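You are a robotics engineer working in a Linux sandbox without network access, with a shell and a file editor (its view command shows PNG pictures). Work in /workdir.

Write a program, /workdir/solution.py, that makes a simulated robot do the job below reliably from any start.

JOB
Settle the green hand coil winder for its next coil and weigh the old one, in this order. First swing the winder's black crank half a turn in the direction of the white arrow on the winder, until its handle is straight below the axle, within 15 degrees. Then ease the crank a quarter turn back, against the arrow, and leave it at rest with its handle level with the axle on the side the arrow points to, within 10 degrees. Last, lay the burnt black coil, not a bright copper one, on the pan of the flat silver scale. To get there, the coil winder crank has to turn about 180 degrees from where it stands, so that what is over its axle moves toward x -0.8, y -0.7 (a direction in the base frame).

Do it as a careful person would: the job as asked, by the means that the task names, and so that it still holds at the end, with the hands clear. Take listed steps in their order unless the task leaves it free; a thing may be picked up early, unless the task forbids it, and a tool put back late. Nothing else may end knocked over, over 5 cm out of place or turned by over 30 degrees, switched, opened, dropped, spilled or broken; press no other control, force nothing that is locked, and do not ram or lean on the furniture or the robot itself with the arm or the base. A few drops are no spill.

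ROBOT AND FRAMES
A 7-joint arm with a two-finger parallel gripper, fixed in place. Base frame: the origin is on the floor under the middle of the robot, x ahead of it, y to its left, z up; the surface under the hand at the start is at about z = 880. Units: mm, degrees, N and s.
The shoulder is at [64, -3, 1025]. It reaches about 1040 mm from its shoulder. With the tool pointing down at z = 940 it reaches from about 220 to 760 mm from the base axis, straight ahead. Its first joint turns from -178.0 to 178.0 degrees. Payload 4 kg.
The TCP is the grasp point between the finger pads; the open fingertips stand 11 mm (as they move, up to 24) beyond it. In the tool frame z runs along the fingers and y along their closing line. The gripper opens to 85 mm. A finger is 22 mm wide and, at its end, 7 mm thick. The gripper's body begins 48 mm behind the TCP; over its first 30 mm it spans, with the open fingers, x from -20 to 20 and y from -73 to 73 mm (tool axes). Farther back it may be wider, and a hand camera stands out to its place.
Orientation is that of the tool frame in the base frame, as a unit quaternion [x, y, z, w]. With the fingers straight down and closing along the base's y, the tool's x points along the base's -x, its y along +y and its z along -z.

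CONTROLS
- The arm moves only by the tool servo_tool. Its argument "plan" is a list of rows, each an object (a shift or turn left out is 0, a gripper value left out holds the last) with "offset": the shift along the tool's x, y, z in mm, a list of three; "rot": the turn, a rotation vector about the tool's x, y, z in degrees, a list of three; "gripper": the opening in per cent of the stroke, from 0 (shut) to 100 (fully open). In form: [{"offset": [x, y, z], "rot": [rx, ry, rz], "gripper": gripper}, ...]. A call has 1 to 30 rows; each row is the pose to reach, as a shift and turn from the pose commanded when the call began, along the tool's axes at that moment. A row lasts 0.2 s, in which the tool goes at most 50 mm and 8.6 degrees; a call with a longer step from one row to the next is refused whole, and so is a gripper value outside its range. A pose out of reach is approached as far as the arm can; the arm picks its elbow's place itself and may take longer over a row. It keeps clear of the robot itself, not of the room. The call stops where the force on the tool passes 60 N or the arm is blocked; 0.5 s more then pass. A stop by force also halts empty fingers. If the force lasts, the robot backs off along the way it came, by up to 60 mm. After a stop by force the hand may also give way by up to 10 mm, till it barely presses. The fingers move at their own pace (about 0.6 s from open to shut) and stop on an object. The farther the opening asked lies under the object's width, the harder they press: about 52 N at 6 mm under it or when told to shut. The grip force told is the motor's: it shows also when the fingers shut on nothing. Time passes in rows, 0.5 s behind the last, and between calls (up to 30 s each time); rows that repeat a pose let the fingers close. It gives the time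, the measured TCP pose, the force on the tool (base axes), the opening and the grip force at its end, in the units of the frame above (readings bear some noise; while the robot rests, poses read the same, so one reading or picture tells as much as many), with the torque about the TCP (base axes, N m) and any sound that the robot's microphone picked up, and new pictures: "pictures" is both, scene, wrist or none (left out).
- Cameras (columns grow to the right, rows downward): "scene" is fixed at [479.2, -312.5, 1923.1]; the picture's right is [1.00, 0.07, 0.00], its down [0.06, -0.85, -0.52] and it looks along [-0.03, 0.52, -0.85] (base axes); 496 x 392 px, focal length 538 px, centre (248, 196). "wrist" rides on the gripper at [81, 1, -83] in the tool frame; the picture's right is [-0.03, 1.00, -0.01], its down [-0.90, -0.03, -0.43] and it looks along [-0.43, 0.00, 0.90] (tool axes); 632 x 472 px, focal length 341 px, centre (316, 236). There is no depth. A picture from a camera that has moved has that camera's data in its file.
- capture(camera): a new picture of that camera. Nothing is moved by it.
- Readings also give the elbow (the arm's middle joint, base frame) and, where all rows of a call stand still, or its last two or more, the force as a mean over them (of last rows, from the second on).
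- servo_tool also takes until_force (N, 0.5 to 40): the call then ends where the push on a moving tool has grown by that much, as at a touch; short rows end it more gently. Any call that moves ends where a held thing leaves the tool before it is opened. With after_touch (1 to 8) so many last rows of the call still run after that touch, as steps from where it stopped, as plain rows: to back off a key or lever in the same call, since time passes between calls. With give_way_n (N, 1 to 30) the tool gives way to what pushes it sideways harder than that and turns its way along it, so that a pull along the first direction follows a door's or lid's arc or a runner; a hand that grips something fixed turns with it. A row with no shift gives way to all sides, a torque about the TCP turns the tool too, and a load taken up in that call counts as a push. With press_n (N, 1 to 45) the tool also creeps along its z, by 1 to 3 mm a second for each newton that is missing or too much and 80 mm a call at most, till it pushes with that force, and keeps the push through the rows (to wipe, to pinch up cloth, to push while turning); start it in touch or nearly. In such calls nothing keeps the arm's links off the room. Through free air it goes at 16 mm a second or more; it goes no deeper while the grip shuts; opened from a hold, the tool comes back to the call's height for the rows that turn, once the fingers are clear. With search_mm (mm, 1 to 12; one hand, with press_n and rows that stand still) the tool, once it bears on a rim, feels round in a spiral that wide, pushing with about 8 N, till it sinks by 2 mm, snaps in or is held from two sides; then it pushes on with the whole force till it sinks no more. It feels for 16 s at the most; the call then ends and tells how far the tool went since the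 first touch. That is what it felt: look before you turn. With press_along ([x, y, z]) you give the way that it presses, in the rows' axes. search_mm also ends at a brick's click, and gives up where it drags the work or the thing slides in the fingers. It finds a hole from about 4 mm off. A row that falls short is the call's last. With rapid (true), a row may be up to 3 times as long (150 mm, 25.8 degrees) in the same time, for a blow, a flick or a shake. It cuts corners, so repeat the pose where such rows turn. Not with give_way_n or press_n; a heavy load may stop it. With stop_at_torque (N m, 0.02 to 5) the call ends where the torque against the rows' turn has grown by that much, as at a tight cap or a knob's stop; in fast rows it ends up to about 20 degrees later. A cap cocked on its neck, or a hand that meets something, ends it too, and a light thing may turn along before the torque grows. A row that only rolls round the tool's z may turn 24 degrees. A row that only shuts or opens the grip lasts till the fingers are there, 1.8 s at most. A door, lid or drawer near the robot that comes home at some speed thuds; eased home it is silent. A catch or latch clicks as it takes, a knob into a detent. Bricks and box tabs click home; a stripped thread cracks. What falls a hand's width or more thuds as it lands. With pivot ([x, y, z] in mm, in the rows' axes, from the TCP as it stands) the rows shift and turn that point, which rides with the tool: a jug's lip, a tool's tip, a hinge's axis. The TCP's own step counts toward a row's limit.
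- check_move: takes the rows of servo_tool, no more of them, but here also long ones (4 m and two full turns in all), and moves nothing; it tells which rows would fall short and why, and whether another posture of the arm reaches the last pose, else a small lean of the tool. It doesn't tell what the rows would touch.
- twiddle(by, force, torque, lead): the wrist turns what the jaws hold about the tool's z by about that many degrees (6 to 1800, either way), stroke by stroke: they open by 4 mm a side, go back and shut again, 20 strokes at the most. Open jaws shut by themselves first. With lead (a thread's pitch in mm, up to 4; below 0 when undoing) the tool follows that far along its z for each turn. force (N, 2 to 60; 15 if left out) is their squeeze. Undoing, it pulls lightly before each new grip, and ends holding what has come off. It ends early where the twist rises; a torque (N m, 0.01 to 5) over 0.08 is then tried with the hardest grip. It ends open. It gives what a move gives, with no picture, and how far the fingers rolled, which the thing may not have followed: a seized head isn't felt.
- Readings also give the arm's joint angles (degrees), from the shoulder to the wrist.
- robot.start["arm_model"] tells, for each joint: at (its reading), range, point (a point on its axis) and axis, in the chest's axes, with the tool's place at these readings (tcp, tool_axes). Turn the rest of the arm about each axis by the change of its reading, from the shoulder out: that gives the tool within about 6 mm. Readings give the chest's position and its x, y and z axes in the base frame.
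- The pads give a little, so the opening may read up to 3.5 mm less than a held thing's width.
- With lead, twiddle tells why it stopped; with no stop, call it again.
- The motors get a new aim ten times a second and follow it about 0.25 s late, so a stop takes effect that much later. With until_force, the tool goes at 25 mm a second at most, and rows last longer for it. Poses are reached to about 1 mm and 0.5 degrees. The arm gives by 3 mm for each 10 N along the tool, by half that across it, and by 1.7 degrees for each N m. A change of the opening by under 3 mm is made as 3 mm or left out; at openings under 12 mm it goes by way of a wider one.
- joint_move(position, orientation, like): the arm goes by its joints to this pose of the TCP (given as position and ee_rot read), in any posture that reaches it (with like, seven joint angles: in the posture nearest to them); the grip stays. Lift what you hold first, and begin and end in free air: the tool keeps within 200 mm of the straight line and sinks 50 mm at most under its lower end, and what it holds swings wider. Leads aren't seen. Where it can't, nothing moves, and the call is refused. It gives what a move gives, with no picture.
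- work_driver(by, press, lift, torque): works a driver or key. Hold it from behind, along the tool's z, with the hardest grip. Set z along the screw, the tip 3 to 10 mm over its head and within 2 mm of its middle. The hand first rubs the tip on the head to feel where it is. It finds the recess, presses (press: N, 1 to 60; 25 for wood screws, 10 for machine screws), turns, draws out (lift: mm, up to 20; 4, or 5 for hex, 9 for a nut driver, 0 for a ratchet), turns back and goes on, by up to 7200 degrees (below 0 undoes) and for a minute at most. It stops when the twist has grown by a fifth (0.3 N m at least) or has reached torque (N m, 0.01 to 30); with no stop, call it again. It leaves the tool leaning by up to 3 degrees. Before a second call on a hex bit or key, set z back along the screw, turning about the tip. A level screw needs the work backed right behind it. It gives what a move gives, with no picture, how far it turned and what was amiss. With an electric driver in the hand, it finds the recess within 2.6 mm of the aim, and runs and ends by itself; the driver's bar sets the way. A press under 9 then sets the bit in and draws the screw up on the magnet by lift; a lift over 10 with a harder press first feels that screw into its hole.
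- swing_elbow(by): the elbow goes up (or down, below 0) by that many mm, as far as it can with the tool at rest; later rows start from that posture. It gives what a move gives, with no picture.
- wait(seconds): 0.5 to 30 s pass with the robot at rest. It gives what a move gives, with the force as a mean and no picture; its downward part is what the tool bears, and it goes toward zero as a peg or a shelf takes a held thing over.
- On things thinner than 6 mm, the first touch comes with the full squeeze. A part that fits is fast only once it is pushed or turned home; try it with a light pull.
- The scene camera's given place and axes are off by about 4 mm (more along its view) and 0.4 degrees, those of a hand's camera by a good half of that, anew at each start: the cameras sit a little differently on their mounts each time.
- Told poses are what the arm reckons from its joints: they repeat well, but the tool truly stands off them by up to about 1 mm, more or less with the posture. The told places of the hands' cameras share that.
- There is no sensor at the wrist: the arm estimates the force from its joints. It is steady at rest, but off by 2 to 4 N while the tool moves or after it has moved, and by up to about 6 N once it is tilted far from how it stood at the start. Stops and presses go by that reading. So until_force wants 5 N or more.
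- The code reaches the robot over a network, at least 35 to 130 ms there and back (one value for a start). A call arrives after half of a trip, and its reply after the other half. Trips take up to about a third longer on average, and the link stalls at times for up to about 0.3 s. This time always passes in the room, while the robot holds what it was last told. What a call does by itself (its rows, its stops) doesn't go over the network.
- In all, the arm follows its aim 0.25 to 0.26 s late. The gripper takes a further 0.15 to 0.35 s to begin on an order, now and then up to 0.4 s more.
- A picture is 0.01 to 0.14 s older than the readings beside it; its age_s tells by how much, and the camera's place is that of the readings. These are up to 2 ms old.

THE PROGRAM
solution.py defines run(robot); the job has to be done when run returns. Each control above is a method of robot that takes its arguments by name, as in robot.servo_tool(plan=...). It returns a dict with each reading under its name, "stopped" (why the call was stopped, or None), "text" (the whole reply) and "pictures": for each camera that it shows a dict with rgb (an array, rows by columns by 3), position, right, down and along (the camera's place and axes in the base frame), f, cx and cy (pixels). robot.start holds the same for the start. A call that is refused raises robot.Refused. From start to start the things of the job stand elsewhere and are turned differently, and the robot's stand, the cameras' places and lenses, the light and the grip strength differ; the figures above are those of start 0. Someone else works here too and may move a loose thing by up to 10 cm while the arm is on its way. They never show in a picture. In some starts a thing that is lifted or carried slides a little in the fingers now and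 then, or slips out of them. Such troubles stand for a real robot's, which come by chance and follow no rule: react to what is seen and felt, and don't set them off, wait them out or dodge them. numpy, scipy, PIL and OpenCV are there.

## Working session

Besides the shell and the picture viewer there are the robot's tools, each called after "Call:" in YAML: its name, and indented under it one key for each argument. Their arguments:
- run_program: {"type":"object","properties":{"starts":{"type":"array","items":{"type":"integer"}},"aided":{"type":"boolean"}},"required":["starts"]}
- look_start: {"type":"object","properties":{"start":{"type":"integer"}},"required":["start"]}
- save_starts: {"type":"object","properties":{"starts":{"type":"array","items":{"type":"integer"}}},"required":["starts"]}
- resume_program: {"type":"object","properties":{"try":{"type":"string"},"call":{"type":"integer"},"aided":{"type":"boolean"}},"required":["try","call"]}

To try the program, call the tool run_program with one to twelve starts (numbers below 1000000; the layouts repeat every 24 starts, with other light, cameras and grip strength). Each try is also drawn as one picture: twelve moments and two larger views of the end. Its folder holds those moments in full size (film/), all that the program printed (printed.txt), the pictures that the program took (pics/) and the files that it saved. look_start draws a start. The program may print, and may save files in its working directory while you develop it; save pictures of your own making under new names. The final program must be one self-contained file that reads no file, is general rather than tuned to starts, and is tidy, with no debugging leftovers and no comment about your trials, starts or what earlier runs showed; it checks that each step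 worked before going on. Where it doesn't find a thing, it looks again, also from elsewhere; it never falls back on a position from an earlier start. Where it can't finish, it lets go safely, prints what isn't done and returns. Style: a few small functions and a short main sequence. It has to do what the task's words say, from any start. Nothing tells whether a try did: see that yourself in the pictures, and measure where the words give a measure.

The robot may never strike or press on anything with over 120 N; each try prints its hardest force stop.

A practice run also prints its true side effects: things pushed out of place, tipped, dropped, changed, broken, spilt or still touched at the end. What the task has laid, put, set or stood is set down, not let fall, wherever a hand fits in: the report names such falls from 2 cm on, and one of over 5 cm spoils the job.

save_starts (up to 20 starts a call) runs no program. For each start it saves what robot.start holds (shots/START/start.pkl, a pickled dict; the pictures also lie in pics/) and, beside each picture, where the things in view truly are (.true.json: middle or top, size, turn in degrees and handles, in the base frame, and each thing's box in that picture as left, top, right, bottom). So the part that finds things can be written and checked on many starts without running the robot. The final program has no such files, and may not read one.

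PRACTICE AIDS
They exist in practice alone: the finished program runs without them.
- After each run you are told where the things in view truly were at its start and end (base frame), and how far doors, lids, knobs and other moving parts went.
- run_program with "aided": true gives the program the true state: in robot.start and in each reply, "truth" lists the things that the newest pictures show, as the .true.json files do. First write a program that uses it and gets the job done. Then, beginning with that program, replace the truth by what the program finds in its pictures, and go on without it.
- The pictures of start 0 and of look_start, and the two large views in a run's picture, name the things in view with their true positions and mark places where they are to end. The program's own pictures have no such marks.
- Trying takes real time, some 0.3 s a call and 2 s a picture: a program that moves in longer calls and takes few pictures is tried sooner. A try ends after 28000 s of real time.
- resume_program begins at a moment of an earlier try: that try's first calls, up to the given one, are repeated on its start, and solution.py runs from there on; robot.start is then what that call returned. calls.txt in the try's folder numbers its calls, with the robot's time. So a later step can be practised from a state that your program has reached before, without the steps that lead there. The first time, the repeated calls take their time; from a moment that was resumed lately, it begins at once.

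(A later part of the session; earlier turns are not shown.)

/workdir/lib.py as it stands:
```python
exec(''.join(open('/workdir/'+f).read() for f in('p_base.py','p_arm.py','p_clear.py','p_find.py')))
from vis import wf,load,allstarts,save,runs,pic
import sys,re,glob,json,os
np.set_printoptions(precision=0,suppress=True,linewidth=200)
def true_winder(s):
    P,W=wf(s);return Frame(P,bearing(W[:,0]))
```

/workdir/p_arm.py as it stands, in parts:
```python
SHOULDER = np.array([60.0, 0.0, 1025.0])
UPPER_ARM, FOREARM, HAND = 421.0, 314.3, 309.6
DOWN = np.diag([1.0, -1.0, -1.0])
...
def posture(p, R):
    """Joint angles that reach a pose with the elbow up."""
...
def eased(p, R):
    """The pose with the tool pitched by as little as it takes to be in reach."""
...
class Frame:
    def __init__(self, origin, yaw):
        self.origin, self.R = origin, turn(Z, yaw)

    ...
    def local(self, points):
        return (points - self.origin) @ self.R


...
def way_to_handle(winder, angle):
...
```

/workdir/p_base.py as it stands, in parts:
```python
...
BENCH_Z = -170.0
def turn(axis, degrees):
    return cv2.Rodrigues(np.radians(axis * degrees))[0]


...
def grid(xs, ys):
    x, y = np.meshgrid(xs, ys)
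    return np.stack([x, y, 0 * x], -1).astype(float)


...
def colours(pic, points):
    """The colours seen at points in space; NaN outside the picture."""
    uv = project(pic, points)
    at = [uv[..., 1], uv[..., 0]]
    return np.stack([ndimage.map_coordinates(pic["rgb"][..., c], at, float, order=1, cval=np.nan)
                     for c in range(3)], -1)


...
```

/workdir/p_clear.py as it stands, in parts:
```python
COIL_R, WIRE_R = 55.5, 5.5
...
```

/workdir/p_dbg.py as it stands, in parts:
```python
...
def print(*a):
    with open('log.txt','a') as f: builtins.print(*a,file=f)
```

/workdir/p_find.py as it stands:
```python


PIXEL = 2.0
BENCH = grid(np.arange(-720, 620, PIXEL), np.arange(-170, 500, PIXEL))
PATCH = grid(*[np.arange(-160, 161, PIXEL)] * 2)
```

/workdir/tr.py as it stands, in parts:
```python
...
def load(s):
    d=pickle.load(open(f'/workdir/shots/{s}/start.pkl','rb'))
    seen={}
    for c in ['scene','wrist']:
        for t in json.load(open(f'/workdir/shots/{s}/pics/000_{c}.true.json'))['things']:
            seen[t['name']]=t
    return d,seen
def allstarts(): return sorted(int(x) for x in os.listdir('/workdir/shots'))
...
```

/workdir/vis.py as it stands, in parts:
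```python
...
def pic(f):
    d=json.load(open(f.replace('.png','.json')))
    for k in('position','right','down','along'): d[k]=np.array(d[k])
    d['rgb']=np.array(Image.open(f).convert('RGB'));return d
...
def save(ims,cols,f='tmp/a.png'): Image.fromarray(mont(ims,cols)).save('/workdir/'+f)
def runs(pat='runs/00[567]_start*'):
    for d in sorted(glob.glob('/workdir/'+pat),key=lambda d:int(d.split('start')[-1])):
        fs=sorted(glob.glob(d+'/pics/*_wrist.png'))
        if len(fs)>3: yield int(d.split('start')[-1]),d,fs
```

View /workdir/tmp/a.png

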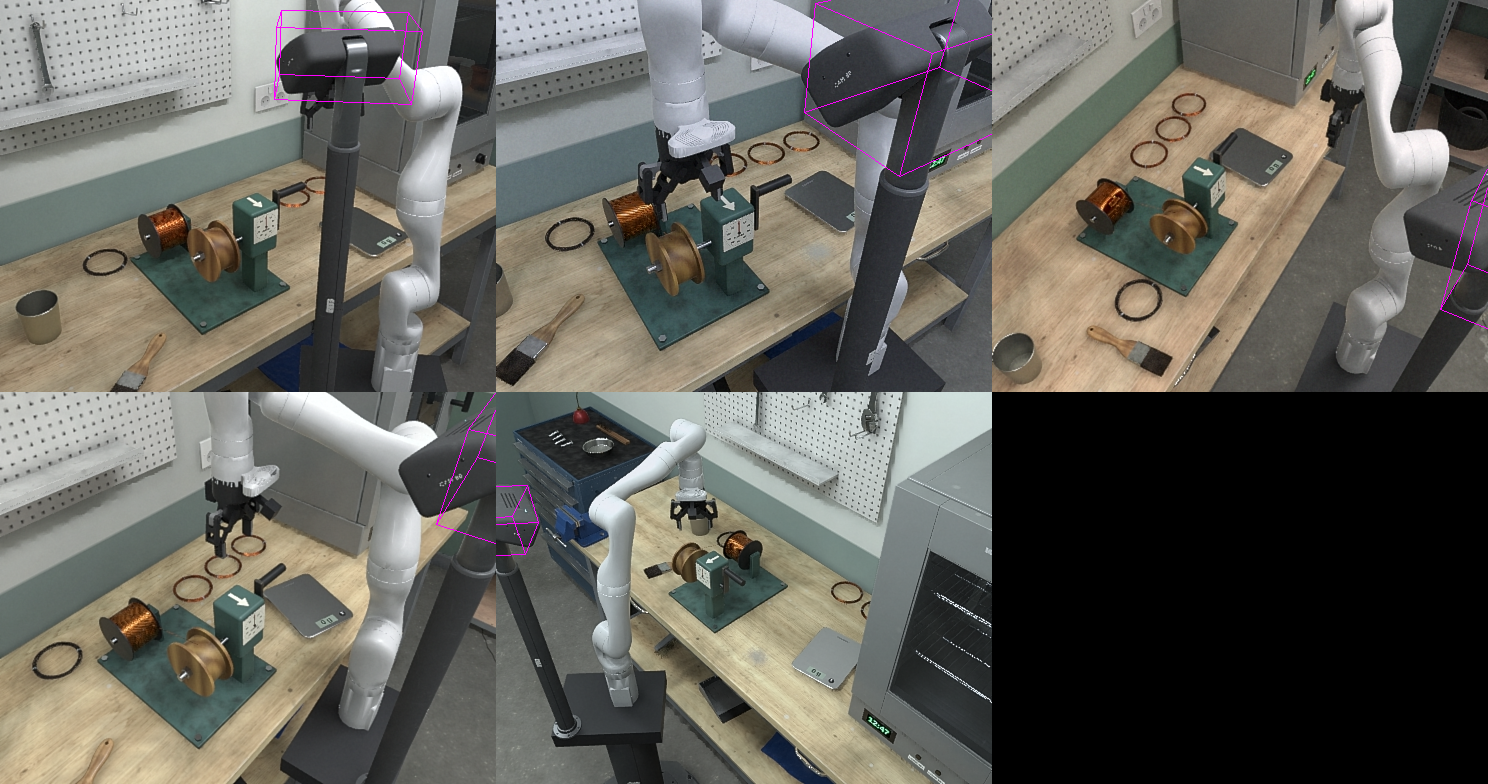

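```bash
cd /workdir && python3 - <<'EOF'
from lib import *
box=np.array([(-130,100,1490),(60,270,1600)])
def dist(q):
    A=turn(Z,q[0])@turn(Y,q[1]);e=SHOULDER+A@Z*UPPER_ARM;w=e+A@turn(Z,-q[2])@turn(Y,q[3])@Z*FOREARM
    L=np.linspace(e,w,20);return norm(L-np.clip(L,*box),axis=1).min()
out=[]
for d in glob.glob('runs/*/log.txt'):
    qs=[eval(m[1]) for m in re.finditer(r' q (\[.*?\])',open(d).read())]
    if qs: q=min(qs,key=dist);out.append((round(dist(q)),d,q))
for o in sorted(out)[:8]: print(*o)
for s in range(24):
    w=true_winder(s);o=[]
    for a,b,l in((30,-25,-25),(115,-25,0),(45,15,-12),(45,40,-10),(50,40,-8)):
        p=eased(w(a,b,175),w.R@turn(Y,l)@DOWN);o.append(round(dist(posture(*p))))
    if min(o)<110: print(s,o,[round(dist(posture(*way_to_handle(w,a)[0]))) for a in(0,90,180)])
print(sorted(round(load(s)[0]['pictures']['wrist']['f']) for s in allstarts()))
print(sorted(round(np.degrees(np.arccos(-load(s)[0]['pictures']['wrist']['along'][2]))) for s in allstarts()))
EOF
```

```text
44 runs/007_start13/log.txt [74.4, 7.4, 5.9, 62.8, -0.8, 109.7, 111.1]
45 runs/010_start15/log.txt [51.1, -0.5, -12.3, 71.3, 14.1, 105.8, -70.8]
49 runs/010_start9/log.txt [70.4, 7.3, 7.2, 60.9, -0.9, 111.9, 0.7]
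58 runs/007_start21/log.txt [74.5, 12.3, 6.4, 64.2, 23.8, 111.3, -104.3]
59 runs/007_start18/log.txt [20.7, -3.1, -27.6, 77.9, 17.9, 109.6, -142.5]
70 runs/010_start0/log.txt [65.7, 13.7, 4.9, 63.2, 24.0, 110.2, -102.3]
71 runs/006_start0/log.txt [64.5, 13.8, 3.5, 62.6, 24.0, 110.5, -102.5]
75 runs/007_start16/log.txt [61.0, 7.6, 58.7, 76.1, -9.0, 80.0, 8.4]
0 [75, 108, 105, 119, 121] [119, 107, 119]
3 [79, 104, 102, 114, 113] [110, 107, 110]
9 [51, 93, 77, 85, 86] [105, 103, 105]
10 [105, 128, 142, 155, 165] [154, 112, 154]
13 [52, 96, 74, 82, 84] [110, 106, 110]
15 [33, 71, 65, 77, 77] [91, 88, 91]
16 [93, 111, 114, 129, 130] [128, 101, 128]
18 [65, 99, 88, 95, 96] [105, 104, 105]
21 [59, 94, 86, 98, 99] [101, 101, 101]
[320, 323, 327, 328, 329, 331, 331, 332, 333, 337, 340, 341, 344, 345, 348, 355, 355, 357, 358, 358, 360, 367, 377, 378, 388, 392, 392, 397, 397, 403]
[21, 21, 21, 21, 21, 22, 22, 22, 23, 23, 24, 24, 24, 24, 25, 25, 25, 26, 26, 26, 26, 27, 28, 28, 29, 29, 29, 29, 30, 30]
```

```bash
cd /workdir && cat > t_f1.py <<'EOF'
from lib import *
ims=[]
for s,d,f in [(s,d,fs[-2]) for s,d,fs in runs('runs/010*')]+[(s,d,fs[-3]) for s,d,fs in runs() if s>10]:
    w=true_winder(s)
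    T=load(s)[1];c=w.local(np.array(T['wire scale pan']['top']))
    pts=w.origin+(grid(np.arange(-200,200,2),np.arange(180,-200,-2))+c)@w.R.T
    seen=colours(pic(f),pts)
    r,g,b=np.moveaxis(seen,-1,0)
    ch=(r-b)/(r+b+20)
    ims.append(np.hstack([np.nan_to_num(seen).astype(np.uint8),cv2.applyColorMap(np.clip(np.nan_to_num(ch)*700+50,0,255).astype(np.uint8),cv2.COLORMAP_JET)[...,::-1]]))
    print(s,'%.2f'%np.nanpercentile(ch,70),np.nanpercentile(ch[60:120,70:130],[5,50,95]).round(2).tolist(),end='; ')
save(ims,4)
EOF
python3 t_f1.py
```

```text
0 0.11 [-0.05, -0.04, -0.03]; 1 0.20 [0.04, 0.05, 0.06]; 2 0.12 [-0.02, -0.02, -0.0]; 3 0.15 [-0.02, -0.01, -0.0]; 4 0.20 [0.01, 0.03, 0.05]; 5 0.13 [-0.02, -0.02, -0.01]; 6 0.17 [0.01, 0.02, 0.02]; 7 0.20 [0.02, 0.04, 0.05]; 8 0.16 [-0.01, -0.0, 0.0]; 9 0.08 [-0.08, -0.07, -0.07]; 10 0.16 [0.01, 0.02, 0.02]; 11 0.12 [-0.02, -0.01, -0.0]; 12 0.19 [0.03, 0.07, 0.07]; 13 0.10 [-0.04, -0.03, -0.02]; 14 0.11 [-0.05, -0.04, -0.03]; 16 0.13 [-0.01, -0.01, 0.0]; 17 0.09 [-0.06, -0.05, -0.04]; 18 0.15 [-0.02, -0.0, 0.0]; 19 0.18 [0.01, 0.02, 0.03]; 20 0.19 [0.02, 0.02, 0.03]; 21 0.15 [-0.01, -0.0, 0.0]; 22 0.11 [-0.02, -0.02, -0.01]; 23 0.10 [-0.03, -0.02, 0.0]; 
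```

View /workdir/tmp/a.png

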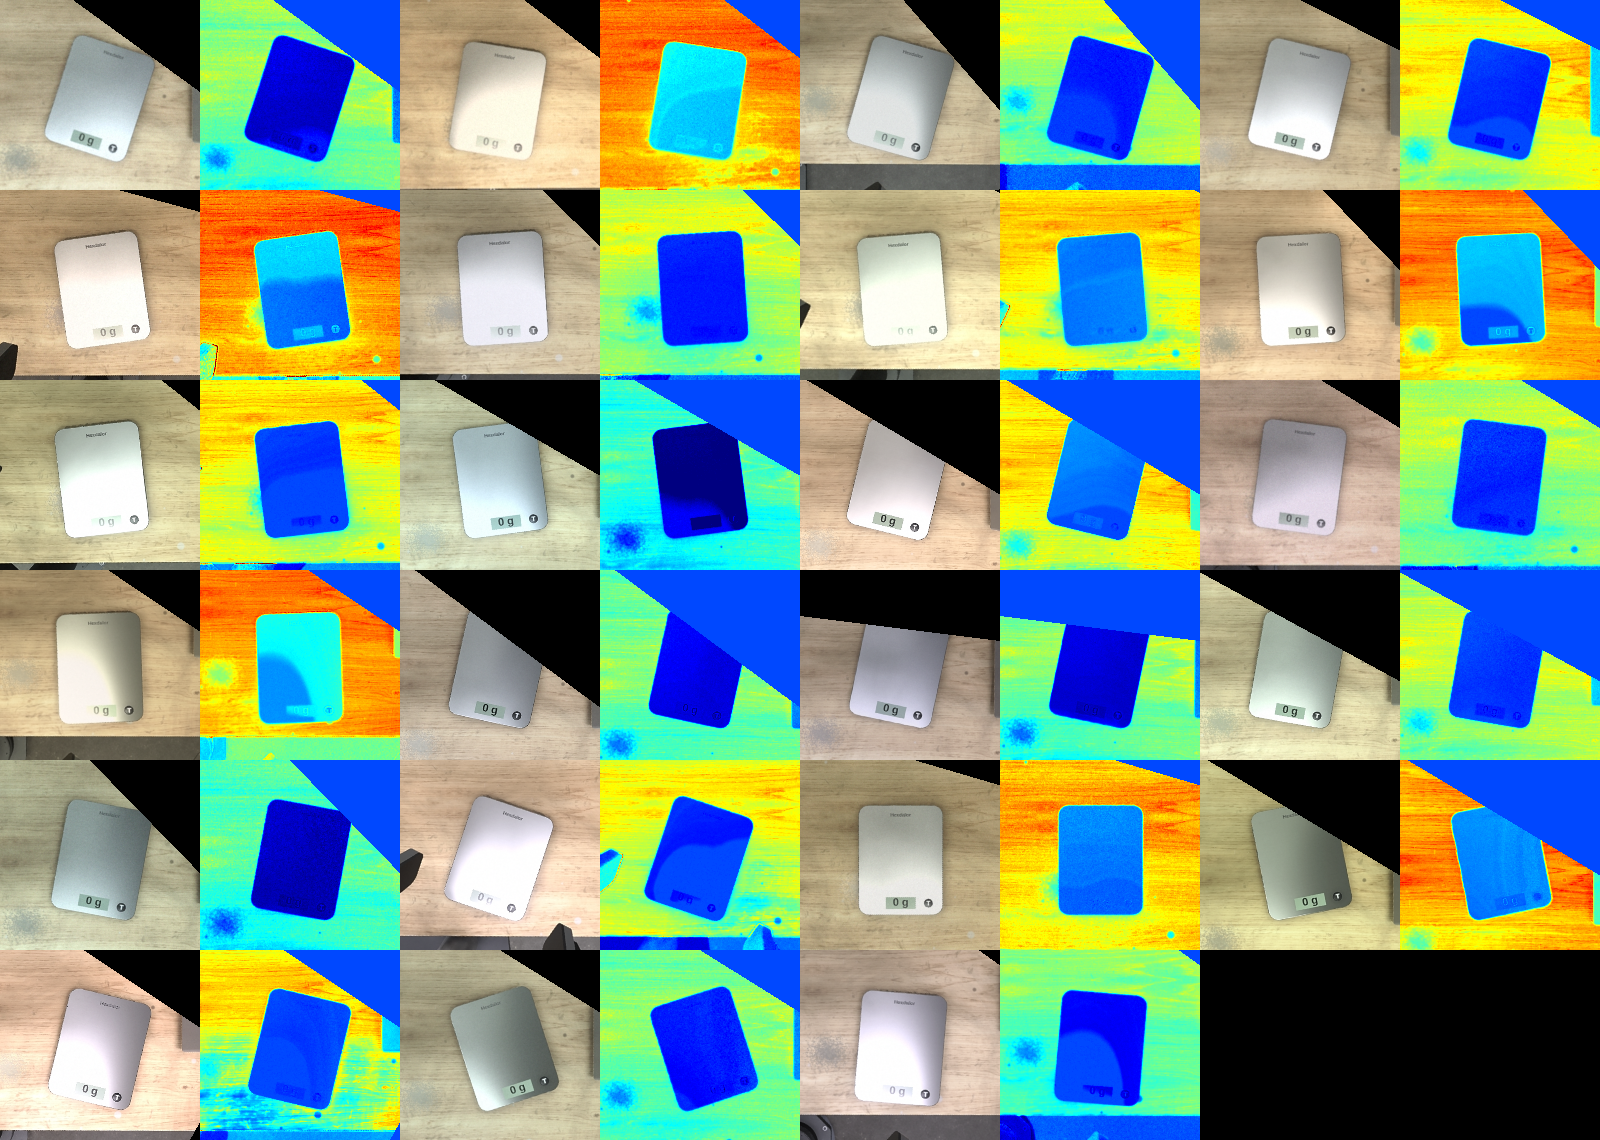

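```bash
cd /workdir && cat > p_find.py <<'EOF'


PIXEL = 2.0
BENCH = grid(np.arange(-720, 620, PIXEL), np.arange(-170, 500, PIXEL))
PATCH = grid(*[np.arange(-150, 151, PIXEL)] * 2)
PATCH_R = norm(PATCH, axis=-1)
SCALE_SIZE, SCALE_H, PAN, BUTTON = (170, 220), 18.0, (0, 18, 0), (55, -86, 0)
CUP_R, CUP_H = 42.0, 90.0


def from_above(pic, winder, height):
    """A picture redrawn on a plane over the bench: its points, their brightness, and how far
    their tint lies from the wood's (0) toward grey (1) or copper (below 0)."""
    points = winder.origin + (BENCH + (BENCH_Z + height) * Z) @ winder.R.T
    red, _, blue = np.moveaxis(colours(pic, points), -1, 0)
    tint = (red - blue) / (red + blue + 20)
    wood = np.percentile(np.append(tint[red > 110], 0.15), 65)
    return points, np.nan_to_num(red), np.nan_to_num((wood - tint) / 0.13, nan=0.5)


def best_fit(points, feature, shapes):
    """Where which shape encloses a feature best: (contrast, point, key of the shape).
    A shape is given as the depth inside its outline, on PATCH."""
    fits = []
    for key, depth in shapes.items():
        inside, outside = (np.clip(side * depth, 0, 1) * (side * depth < 10) for side in (1, -1))
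        contrast = cv2.filter2D(np.clip(feature, 0, 1).astype(np.float32), -1,
                                inside / inside.sum() - outside / outside.sum())
        fits.append((contrast.max(), points.reshape(-1, 3)[contrast.argmax()], key))
    return max(fits, key=lambda fit: fit[0])


def rectangles(size):
    return {yaw: (np.divide(size, 2) - abs(PATCH @ turn(Z, yaw))[..., :2]).min(-1) for yaw in range(-90, 90, 3)}


def brightness(pic, point, radius):
    return np.median(np.nan_to_num(colours(pic, point + PATCH[PATCH_R < radius]))) + 1


def find_coil(pic, winder, height=WIRE_R):
    """The middle of the black coil, or None. Its size in the picture tells how far away it is."""
    points, light, grey = from_above(pic, winder, height)
    around = ndimage.grey_closing(light, 11)
    black = 2 * (around - light) / (around + 10) * (grey > -0.8)
    rings = {r: WIRE_R * r / COIL_R - abs(PATCH_R - r) for r in np.arange(51, 65, 0.5)}
    contrast, middle, r = best_fit(points, black, rings)
    print('COIL %.2f'%contrast,winder.local(middle).round(),r) #DBG
    return pic["position"] + (middle - pic["position"]) * COIL_R / r if contrast > 0.4 else None


def find_pan(pic, winder):
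    """The middle of the scale's pan, which lies away from the dark button, or None."""
    points, _, grey = from_above(pic, winder, SCALE_H)
    contrast, middle, yaw = best_fit(points, grey, rectangles(SCALE_SIZE))
    scale = min((Frame(middle, winder.yaw + yaw + flip) for flip in (0, 180)),
                key=lambda s: min(0.8, brightness(pic, s(*BUTTON), 10) / brightness(pic, s(*BUTTON), 22)))
    print('SCALE %.2f'%contrast,winder.local(scale(*PAN)).round(),scale.yaw-winder.yaw) #DBG
    return scale(*PAN) if contrast > 0.45 else None


def find_cup(pic, winder):
    """The middle of the tin cup's rim, or None."""
    points, _, grey = from_above(pic, winder, CUP_H)
    contrast, middle, _ = best_fit(points, grey, {0: CUP_R - PATCH_R})
    print('CUP %.2f'%contrast,winder.local(middle).round()) #DBG
    return middle if contrast > 0.4 else None


def find_brush(pic, winder):
    """The brush's frame, with x toward the bristles, or None."""
    points, _, grey = from_above(pic, winder, 12)
    contrast, head, yaw = best_fit(points, grey, rectangles((93, 50)))
    way = min((Frame(head, winder.yaw + yaw + flip) for flip in (0, 180)), key=lambda b: brightness(pic, b(28, 0, 0), 12))
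    print('BRUSH %.2f'%contrast,winder.local(way(-63,0,0)).round(),way.yaw) #DBG
    return Frame(way(-63, 0, -4), way.yaw) if contrast > 0.4 else None
EOF
sed -i 's/self.origin, self.R = origin, turn(Z, yaw)/self.origin, self.yaw, self.R = origin, yaw, turn(Z, yaw)/' p_arm.py
cat > t_f2.py <<'EOF'
from lib import *
import lib,time,builtins
lib.print=lambda *a:builtins.print(*a,end=' | ')
for s,d,fs in runs('runs/010*'):
    w=true_winder(s);T=load(s)[1];t=time.time()
    print(s,end=' ')
    c=find_coil(pic(fs[-1]),w);p=find_pan(pic(fs[-2]),w);find_cup(pic(fs[-1]),w);find_brush(pic(fs[-1]),w)
    print('ERR',c is not None and c-T['burnt black coil']['centre'],p is not None and p-T['wire scale pan']['top'],'%.1fs'%(time.time()-t))
    print('    neg:',end='');find_coil(pic(fs[-2]),w);find_pan(pic(fs[-1]),w);find_cup(pic(fs[-2]),w);find_brush(pic(fs[-2]),w);
    sc=load(s)[0]['pictures']['scene'];print(' scene:',end='');find_coil(sc,w);find_pan(sc,w);print()
EOF
python3 t_f2.py | sed 's/\(\.[0-9][0-9]\)[0-9]*/\1/g'
```

```text
0 COIL 0.81 [-160.  420. -164.] 55.5 | SCALE 0.83 [ 418.  123. -152.] -18.0 | CUP 0.52 [-448.  312.  -80.] | BRUSH 0.66 [  46.  195. -158.] 41.18 | ERR [5. 4. 0.] [ 4. -2.  1.] 1.6s
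    neg:COIL 0.18 [ -24. -130. -164.] 60.0 | SCALE 0.42 [-116.  104. -152.] 0.0 | CUP 0.35 [388. 160. -80.] | BRUSH 0.55 [ -85. -170. -158.] -48.81 |  scene:COIL 0.63 [-170.  422. -164.] 55.0 | SCALE 0.83 [ 406.  125. -152.] -18.0 | 
1 COIL 0.73 [-284.  376. -164.] 54.0 | SCALE 0.74 [ 311.   50. -152.] -9.0 | CUP 0.44 [-536.  152.  -80.] | BRUSH 0.58 [-179.  187. -158.] -54.67 | ERR [ -1.   1. -12.] [1. 4. 0.] 1.9s
    neg:COIL 0.13 [ -48.  -14. -164.] 51.0 | SCALE 0.40 [-116.   86. -152.] 0.0 | CUP 0.35 [356.  84. -80.] | BRUSH 0.52 [ 531. -167. -158.] -144.67 |  scene:COIL 0.33 [-270.  374. -164.] 53.0 | SCALE 0.65 [ 323.   48. -152.] -9.0 | 
2 COIL 0.80 [-272.  280. -164.] 55.5 | SCALE 0.75 [ 419.    9. -152.] -15.0 | CUP 0.50 [-492.  208.  -80.] | BRUSH 0.55 [-179.  195. -158.] -42.87 | ERR [ 4. -6. -0.] [-1. -6.  0.] 1.6s
    neg:COIL 0.24 [  20. -170. -164.] 55.0 | SCALE 0.37 [-116.  212. -152.] 0.0 | CUP 0.35 [378.  54. -80.] | BRUSH 0.56 [ 481. -170. -158.] -129.87 |  scene:COIL 0.28 [ -48. -170. -164.] 64.5 | SCALE 0.80 [ 405.   13. -152.] -15.0 | 
3 COIL 0.76 [-156.  376. -164.] 54.5 | SCALE 0.78 [ 416.  106. -152.] -12.0 | CUP 0.62 [-402.  276.  -80.] | BRUSH 0.52 [-173.  193. -158.] 6.50 | ERR [ 6. -1. -8.] [ 1. -2.  0.] 1.4s
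    neg:COIL 0.17 [  22.  -16. -164.] 51.5 | SCALE 0.33 [-116.  100. -152.] 0.0 | CUP 0.38 [ 90. 214. -80.] | BRUSH 0.59 [ 527. -170. -158.] -86.49 |  scene:COIL 0.60 [-160.  374. -164.] 54.5 | SCALE 0.52 [ 402.  110. -152.] -12.0 | 
4 COIL 0.53 [-446.  384. -164.] 54.5 | SCALE 0.72 [ 315.   46. -152.] 9.0 | CUP 0.53 [-526.  138.  -80.] | BRUSH 0.48 [  44.  189. -158.] 5.12 | ERR [ 2.  2. -8.] [-1. -1.  1.] 1.5s
    neg:COIL 0.24 [  72. -170. -164.] 51.0 | SCALE 0.38 [ -72.  118. -152.] -89.99 | CUP 0.37 [ 84.   0. -80.] | BRUSH 0.55 [ 543. -167. -158.] -87.87 |  scene:COIL 0.74 [-454.  398. -164.] 54.5 | SCALE 0.39 [-128.   76. -152.] 0.0 | 
5 COIL 0.81 [-282.  360. -164.] 55.5 | SCALE 0.74 [ 357.   48. -152.] 3.0 | CUP 0.43 [-508.  244.  -80.] | BRUSH 0.59 [-179.  195. -158.] -48.19 | ERR [ 4. -5. -0.] [-1. -4.  0.] 1.8s
    neg:COIL 0.13 [  10.  128. -164.] 62.5 | SCALE 0.43 [-116.   92. -152.] 0.0 | CUP 0.35 [388.  90. -80.] | BRUSH 0.55 [ 535. -170. -158.] -135.19 |  scene:COIL 0.32 [-282.  354. -164.] 51.5 | SCALE 0.76 [ 355.   42. -152.] 3.0 | 
6 COIL 0.82 [-340.  226. -164.] 54.5 | SCALE 0.67 [ 318.   36. -152.] 6.0 | CUP 0.55 [-486.  226.  -80.] | BRUSH 0.51 [-179.  191. -158.] -46.47 | ERR [ 2. -2. -9.] [-2. -1.  0.] 1.8s
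    neg:COIL 0.20 [-272. -170. -164.] 64.5 | SCALE 0.37 [-116.  106. -152.] 0.0 | CUP 0.35 [354.  80. -80.] | BRUSH 0.56 [ 555. -170. -158.] -133.47 |  scene:COIL 0.79 [-348.  226. -164.] 55.0 | SCALE 0.71 [ 311.   34. -152.] 3.0 | 
7 COIL 0.82 [-224.  404. -164.] 54.5 | SCALE 0.82 [ 401.  106. -152.] 3.0 | CUP 0.58 [-474.  232.  -80.] | BRUSH 0.57 [-181.  191. -158.] -3.81 | ERR [ 3. -1. -8.] [-1.  1.  1.] 1.8s
    neg:COIL 0.13 [ -32.   16. -164.] 53.5 | SCALE 0.38 [-118.   88. -152.] 0.0 | CUP 0.35 [424. 138. -80.] | BRUSH 0.57 [ 551. -170. -158.] -90.81 |  scene:COIL 0.40 [-224.  408. -164.] 55.0 | SCALE 0.80 [ 405.  110. -152.] 3.0 | 
8 COIL 0.77 [-296.  344. -164.] 55.5 | SCALE 0.72 [ 308.   42. -152.] 6.0 | CUP 0.30 [-554.  138.  -80.] | BRUSH 0.56 [-176.  193. -158.] -46.33 | ERR [ 1. -1. -0.] [-1.  1.  0.] 1.7s
    neg:COIL 0.12 [ 346.   96. -164.] 51.0 | SCALE 0.37 [-116.   90. -152.] 0.0 | CUP 0.35 [344.  88. -80.] | BRUSH 0.56 [  27. -167. -158.] -139.33 |  scene:COIL 0.42 [-268.  326. -164.] 52.0 | SCALE 0.75 [ 322.   34. -152.] 6.0 | 
9 COIL 0.79 [-250.  366. -164.] 55.0 | SCALE 0.69 [ 388.  118. -152.] 6.0 | CUP 0.56 [-452.  238.  -80.] | BRUSH 0.63 [-339. -170. -158.] 91.35 | ERR [-3.  3. -5.] [-1.  3.  0.] 1.9s
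    neg:COIL 0.13 [ -24. -136. -164.] 53.5 | SCALE 0.35 [-118.   82. -152.] 0.0 | CUP 0.34 [346. 142. -80.] | BRUSH 0.65 [ 353. -170. -158.] 91.35 |  scene:COIL 0.77 [-238.  370. -164.] 55.0 | SCALE 0.46 [ 396.  112. -152.] 6.0 | 
10 COIL 0.50 [-298.  436. -164.] 55.0 | SCALE 0.57 [ 411.  135. -152.] -15.0 | CUP 0.42 [-482.  278.  -80.] | BRUSH 0.53 [  31.  315. -158.] -169.41 | ERR [ 2.  1. -4.] [ 1. -1.  0.] 1.7s
    neg:COIL 0.15 [  22.   42. -164.] 51.0 | SCALE 0.32 [-118.  206. -152.] 0.0 | CUP 0.32 [356.  64. -80.] | BRUSH 0.45 [ 535. -167. -158.] -88.41 |  scene:COIL 0.69 [-296.  436. -164.] 54.0 | SCALE 0.78 [ 407.  131. -152.] -15.0 | 
```

```bash
cd /workdir && python3 - <<'EOF'
from lib import *
ims=[]
for s,d,fs in runs('runs/010*'):
    w=true_winder(s)
    pts,l,g=from_above(pic(fs[-1]),w,50)
    ims.append(np.hstack([np.repeat(l[::-1,50:330,None],3,2).astype(np.uint8),cv2.applyColorMap((np.clip(g[::-1,50:330],0,1)*255).astype(np.uint8),cv2.COLORMAP_JET)[...,::-1]])[20:300])
save(ims,3)
EOF
```

```text
(no output)
```

View /workdir/tmp/a.png

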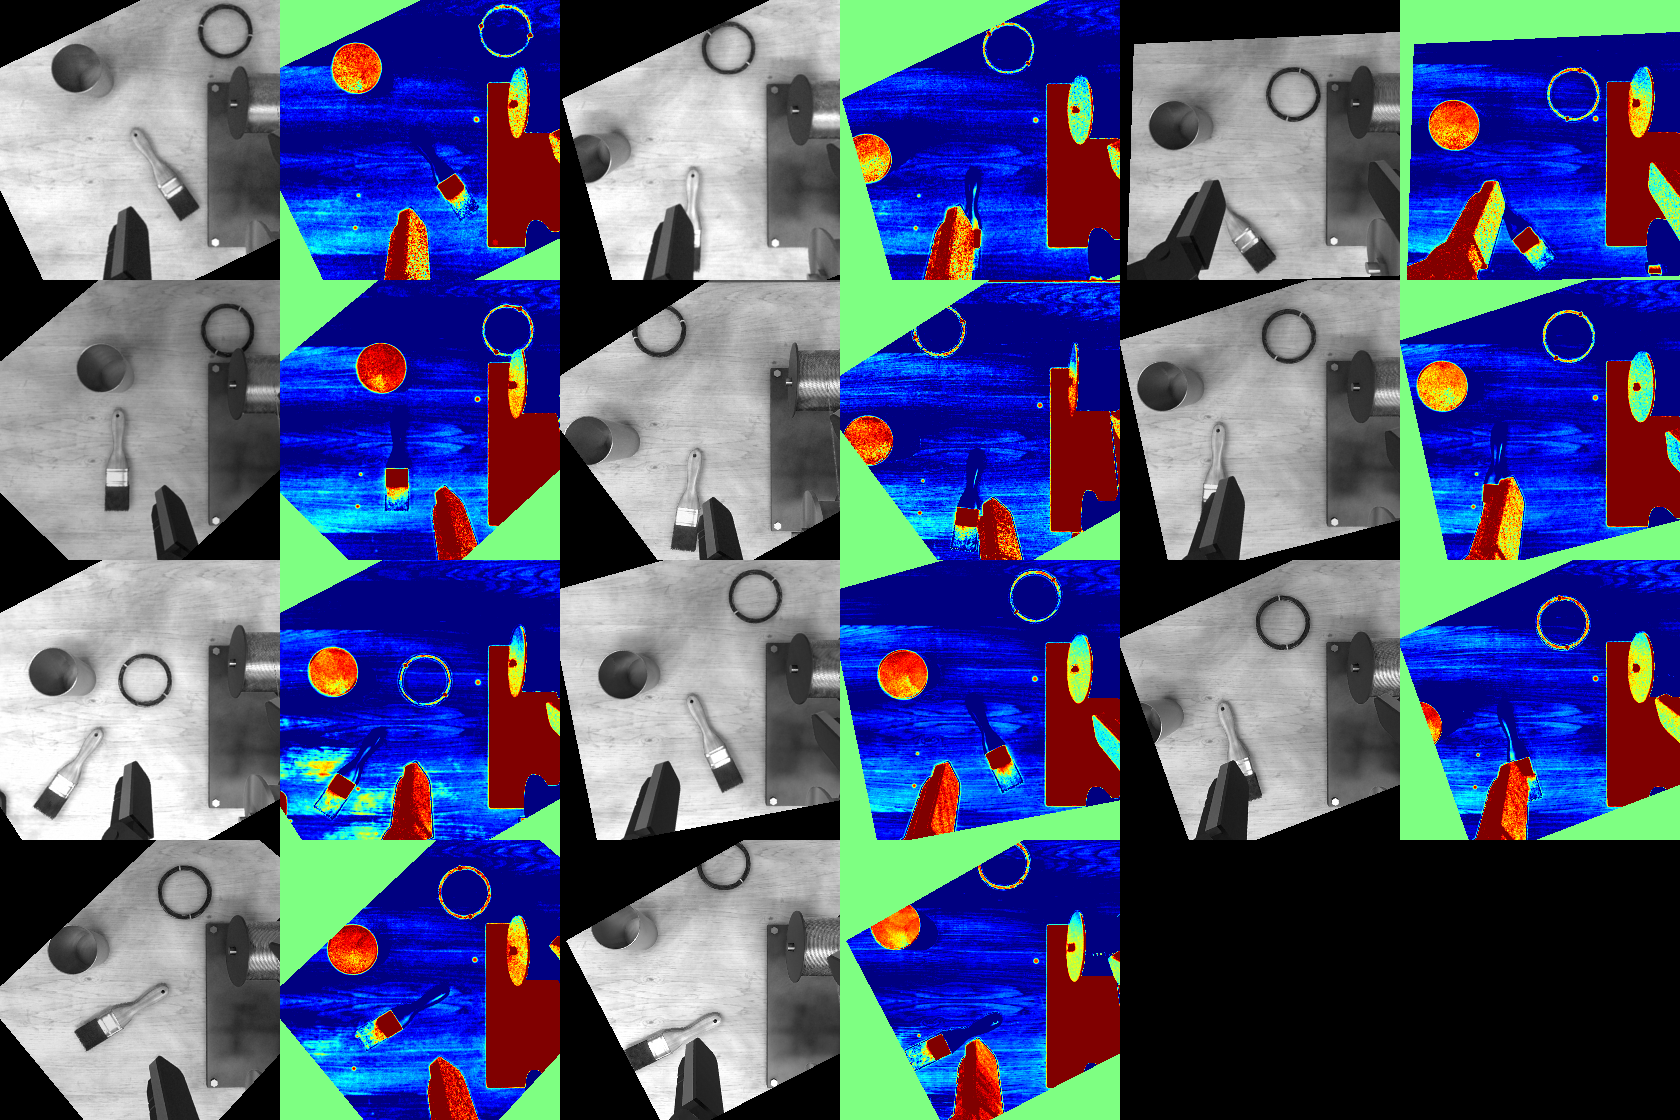

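```bash
cd /workdir && python3 - <<'EOF'
s=open('p_find.py').read()
s=s.replace("np.nan_to_num((wood - tint) / 0.13, nan=0.5)","np.nan_to_num((wood - 0.04 - tint) / 0.06, nan=0.5)")
s=s.replace("(grey > -0.8)","(grey > -2.5)")
s=s.replace("def best_fit(points, feature, shapes):","def best_fit(points, feature, shapes, alone=1):")
s=s.replace("- outside / outside.sum())","- alone * outside / outside.sum())")
s=s.replace("{0: CUP_R - PATCH_R})","{r: r - PATCH_R for r in range(41, 50, 2)}, alone=2)").replace("winder.local(middle).round()) #DBG","winder.local(middle).round(),_) #DBG")
s=s.replace("CUP_R, CUP_H = 42.0","CUP_R, CUP_H = 46.0")
s=s.replace("""    points, _, grey = from_above(pic, winder, 12)
    contrast, head, yaw = best_fit(points, grey, rectangles((93, 50)))""","""    points, light, grey = from_above(pic, winder, 12)
    dark = (light > 0) & (light < 0.3 * np.percentile(light, 95))
    contrast, head, yaw = best_fit(points, np.maximum(grey, dark), rectangles((93, 48)), alone=2)""")
s=s.replace("""    red, _, blue = np.moveaxis(colours(pic, points), -1, 0)
""","""    red, green, blue = np.moveaxis(colours(pic, points), -1, 0)
""")
s=s.replace("""    return points, np.nan_to_num(red), np.nan""","""    tint[green > 1.2 * red + 3] = np.nan
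    return points, np.nan_to_num(red), np.nan""")
open('p_find.py','w').write(s)
EOF
python3 t_f2.py | sed 's/\(\.[0-9][0-9]\)[0-9]*/\1/g; s/ -1[56][0-9]\.\]/]/g; s/  */ /g' | sed '/neg/s/\[[^]]*\] [-0-9.]* //g'
```

```text
0 COIL 0.81 [-160. 420.] 55.5 | SCALE 0.90 [ 418. 123.] -18.0 | CUP 0.87 [-448. 310. -80.] 45 | BRUSH 0.87 [-301. 105.] -102.81 | ERR [5. 4. 0.] [ 4. -2. 1.] 1.7s
 neg:COIL 0.18 | SCALE 0.31 | CUP 0.07 | BRUSH 0.27 | scene:COIL 0.65 | SCALE 0.92 | 
1 COIL 0.73 [-284. 376.] 54.0 | SCALE 0.87 [ 311. 48.] -9.0 | CUP 0.32 [-540. 150. -80.] 45 | BRUSH 0.28 [ -91. -38.] 38.32 | ERR [ -1. 1. -12.] [-0. 6. 0.] 1.6s
 neg:COIL 0.13 | SCALE 0.45 | CUP 0.04 | BRUSH 0.39 | scene:COIL 0.34 | SCALE 0.82 | 
2 COIL 0.80 [-272. 280.] 55.5 | SCALE 0.86 [ 417. 7.] -15.0 | CUP 0.88 [-490. 206. -80.] 45 | BRUSH 0.80 [-400. -13.] -180.87 | ERR [ 4. -6. -0.] [-1. -4. 0.] 1.7s
 neg:COIL 0.24 | SCALE 0.25 | CUP 0.08 | BRUSH 0.26 | scene:COIL 0.28 | SCALE 0.89 | 
3 COIL 0.76 [-156. 376.] 54.5 | SCALE 0.87 [ 414. 104.] -12.0 | CUP 0.94 [-402. 274. -80.] 45 | BRUSH 0.83 [-400. 89.] -176.49 | ERR [ 6. -1. -8.] [-1. -1. 0.] 1.7s
 neg:COIL 0.17 | SCALE 0.30 | CUP 0.09 | BRUSH 0.46 | scene:COIL 0.60 | SCALE 0.61 | 
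4 COIL 0.53 [-446. 384.] 54.5 | SCALE 0.82 [ 315. 46.] 9.0 | CUP 0.49 [-530. 136. -80.] 45 | BRUSH 0.43 [-379. 9.] 179.12 | ERR [ 2. 2. -8.] [-1. -1. 1.] 1.8s
 neg:COIL 0.25 | SCALE 0.40 | CUP 0.04 | BRUSH 0.43 | scene:COIL 0.75 | SCALE 0.49 | 
5 COIL 0.81 [-282. 360.] 55.5 | SCALE 0.84 [ 357. 48.] 3.0 | CUP 0.80 [-512. 244. -80.] 45 | BRUSH 0.22 [ -91. -36.] 44.80 | ERR [ 4. -5. -0.] [-1. -4. 0.] 1.7s
 neg:COIL 0.13 | SCALE 0.37 | CUP 0.04 | BRUSH 0.30 | scene:COIL 0.32 | SCALE 0.84 | 
6 COIL 0.82 [-340. 226.] 54.5 | SCALE 0.79 [ 318. 36.] 6.0 | CUP 0.86 [-488. 228. -80.] 45 | BRUSH 0.71 [-502. 23.] 103.52 | ERR [ 2. -2. -9.] [-2. -1. 0.] 1.6s
 neg:COIL 0.20 | SCALE 0.30 | CUP 0.03 | BRUSH 0.45 | scene:COIL 0.79 | SCALE 0.84 | 
7 COIL 0.82 [-224. 404.] 54.5 | SCALE 0.90 [ 401. 106.] 3.0 | CUP 0.89 [-474. 230. -80.] 45 | BRUSH 0.85 [-323. 82.] -153.81 | ERR [ 3. -1. -8.] [-1. 1. 1.] 1.5s
 neg:COIL 0.13 | SCALE 0.39 | CUP 0.10 | BRUSH 0.46 | scene:COIL 0.41 | SCALE 0.89 | 
8 COIL 0.77 [-296. 344.] 55.5 | SCALE 0.83 [ 308. 42.] 6.0 | CUP 0.44 [-294. 322. -80.] 49 | BRUSH 0.21 [-125. 480.] 43.66 | ERR [ 1. -1. -0.] [-1. 1. 0.] 1.6s
 neg:COIL 0.12 | SCALE 0.29 | CUP 0.04 | BRUSH 0.34 | scene:COIL 0.42 | SCALE 0.83 | 
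9 COIL 0.79 [-250. 366.] 55.0 | SCALE 0.79 [ 388. 118.] 6.0 | CUP 0.73 [-456. 240. -80.] 45 | BRUSH 0.86 [-383. 96.] 121.35 | ERR [-3. 3. -5.] [-1. 3. 0.] 1.5s
 neg:COIL 0.13 | SCALE 0.27 | CUP 0.09 | BRUSH 0.67 | scene:COIL 0.77 | SCALE 0.56 | 
10 COIL 0.50 [-298. 436.] 55.0 | SCALE 0.61 [ 411. 135.] -15.0 | CUP 0.38 [-484. 280. -80.] 45 | BRUSH 0.63 [-406. 44.] 118.58 | ERR [ 2. 1. -4.] [ 1. -1. 0.] 1.4s
 neg:COIL 0.15 | SCALE 0.36 | CUP 0.09 | BRUSH 0.29 | scene:COIL 0.71 | SCALE 0.85 | 
```

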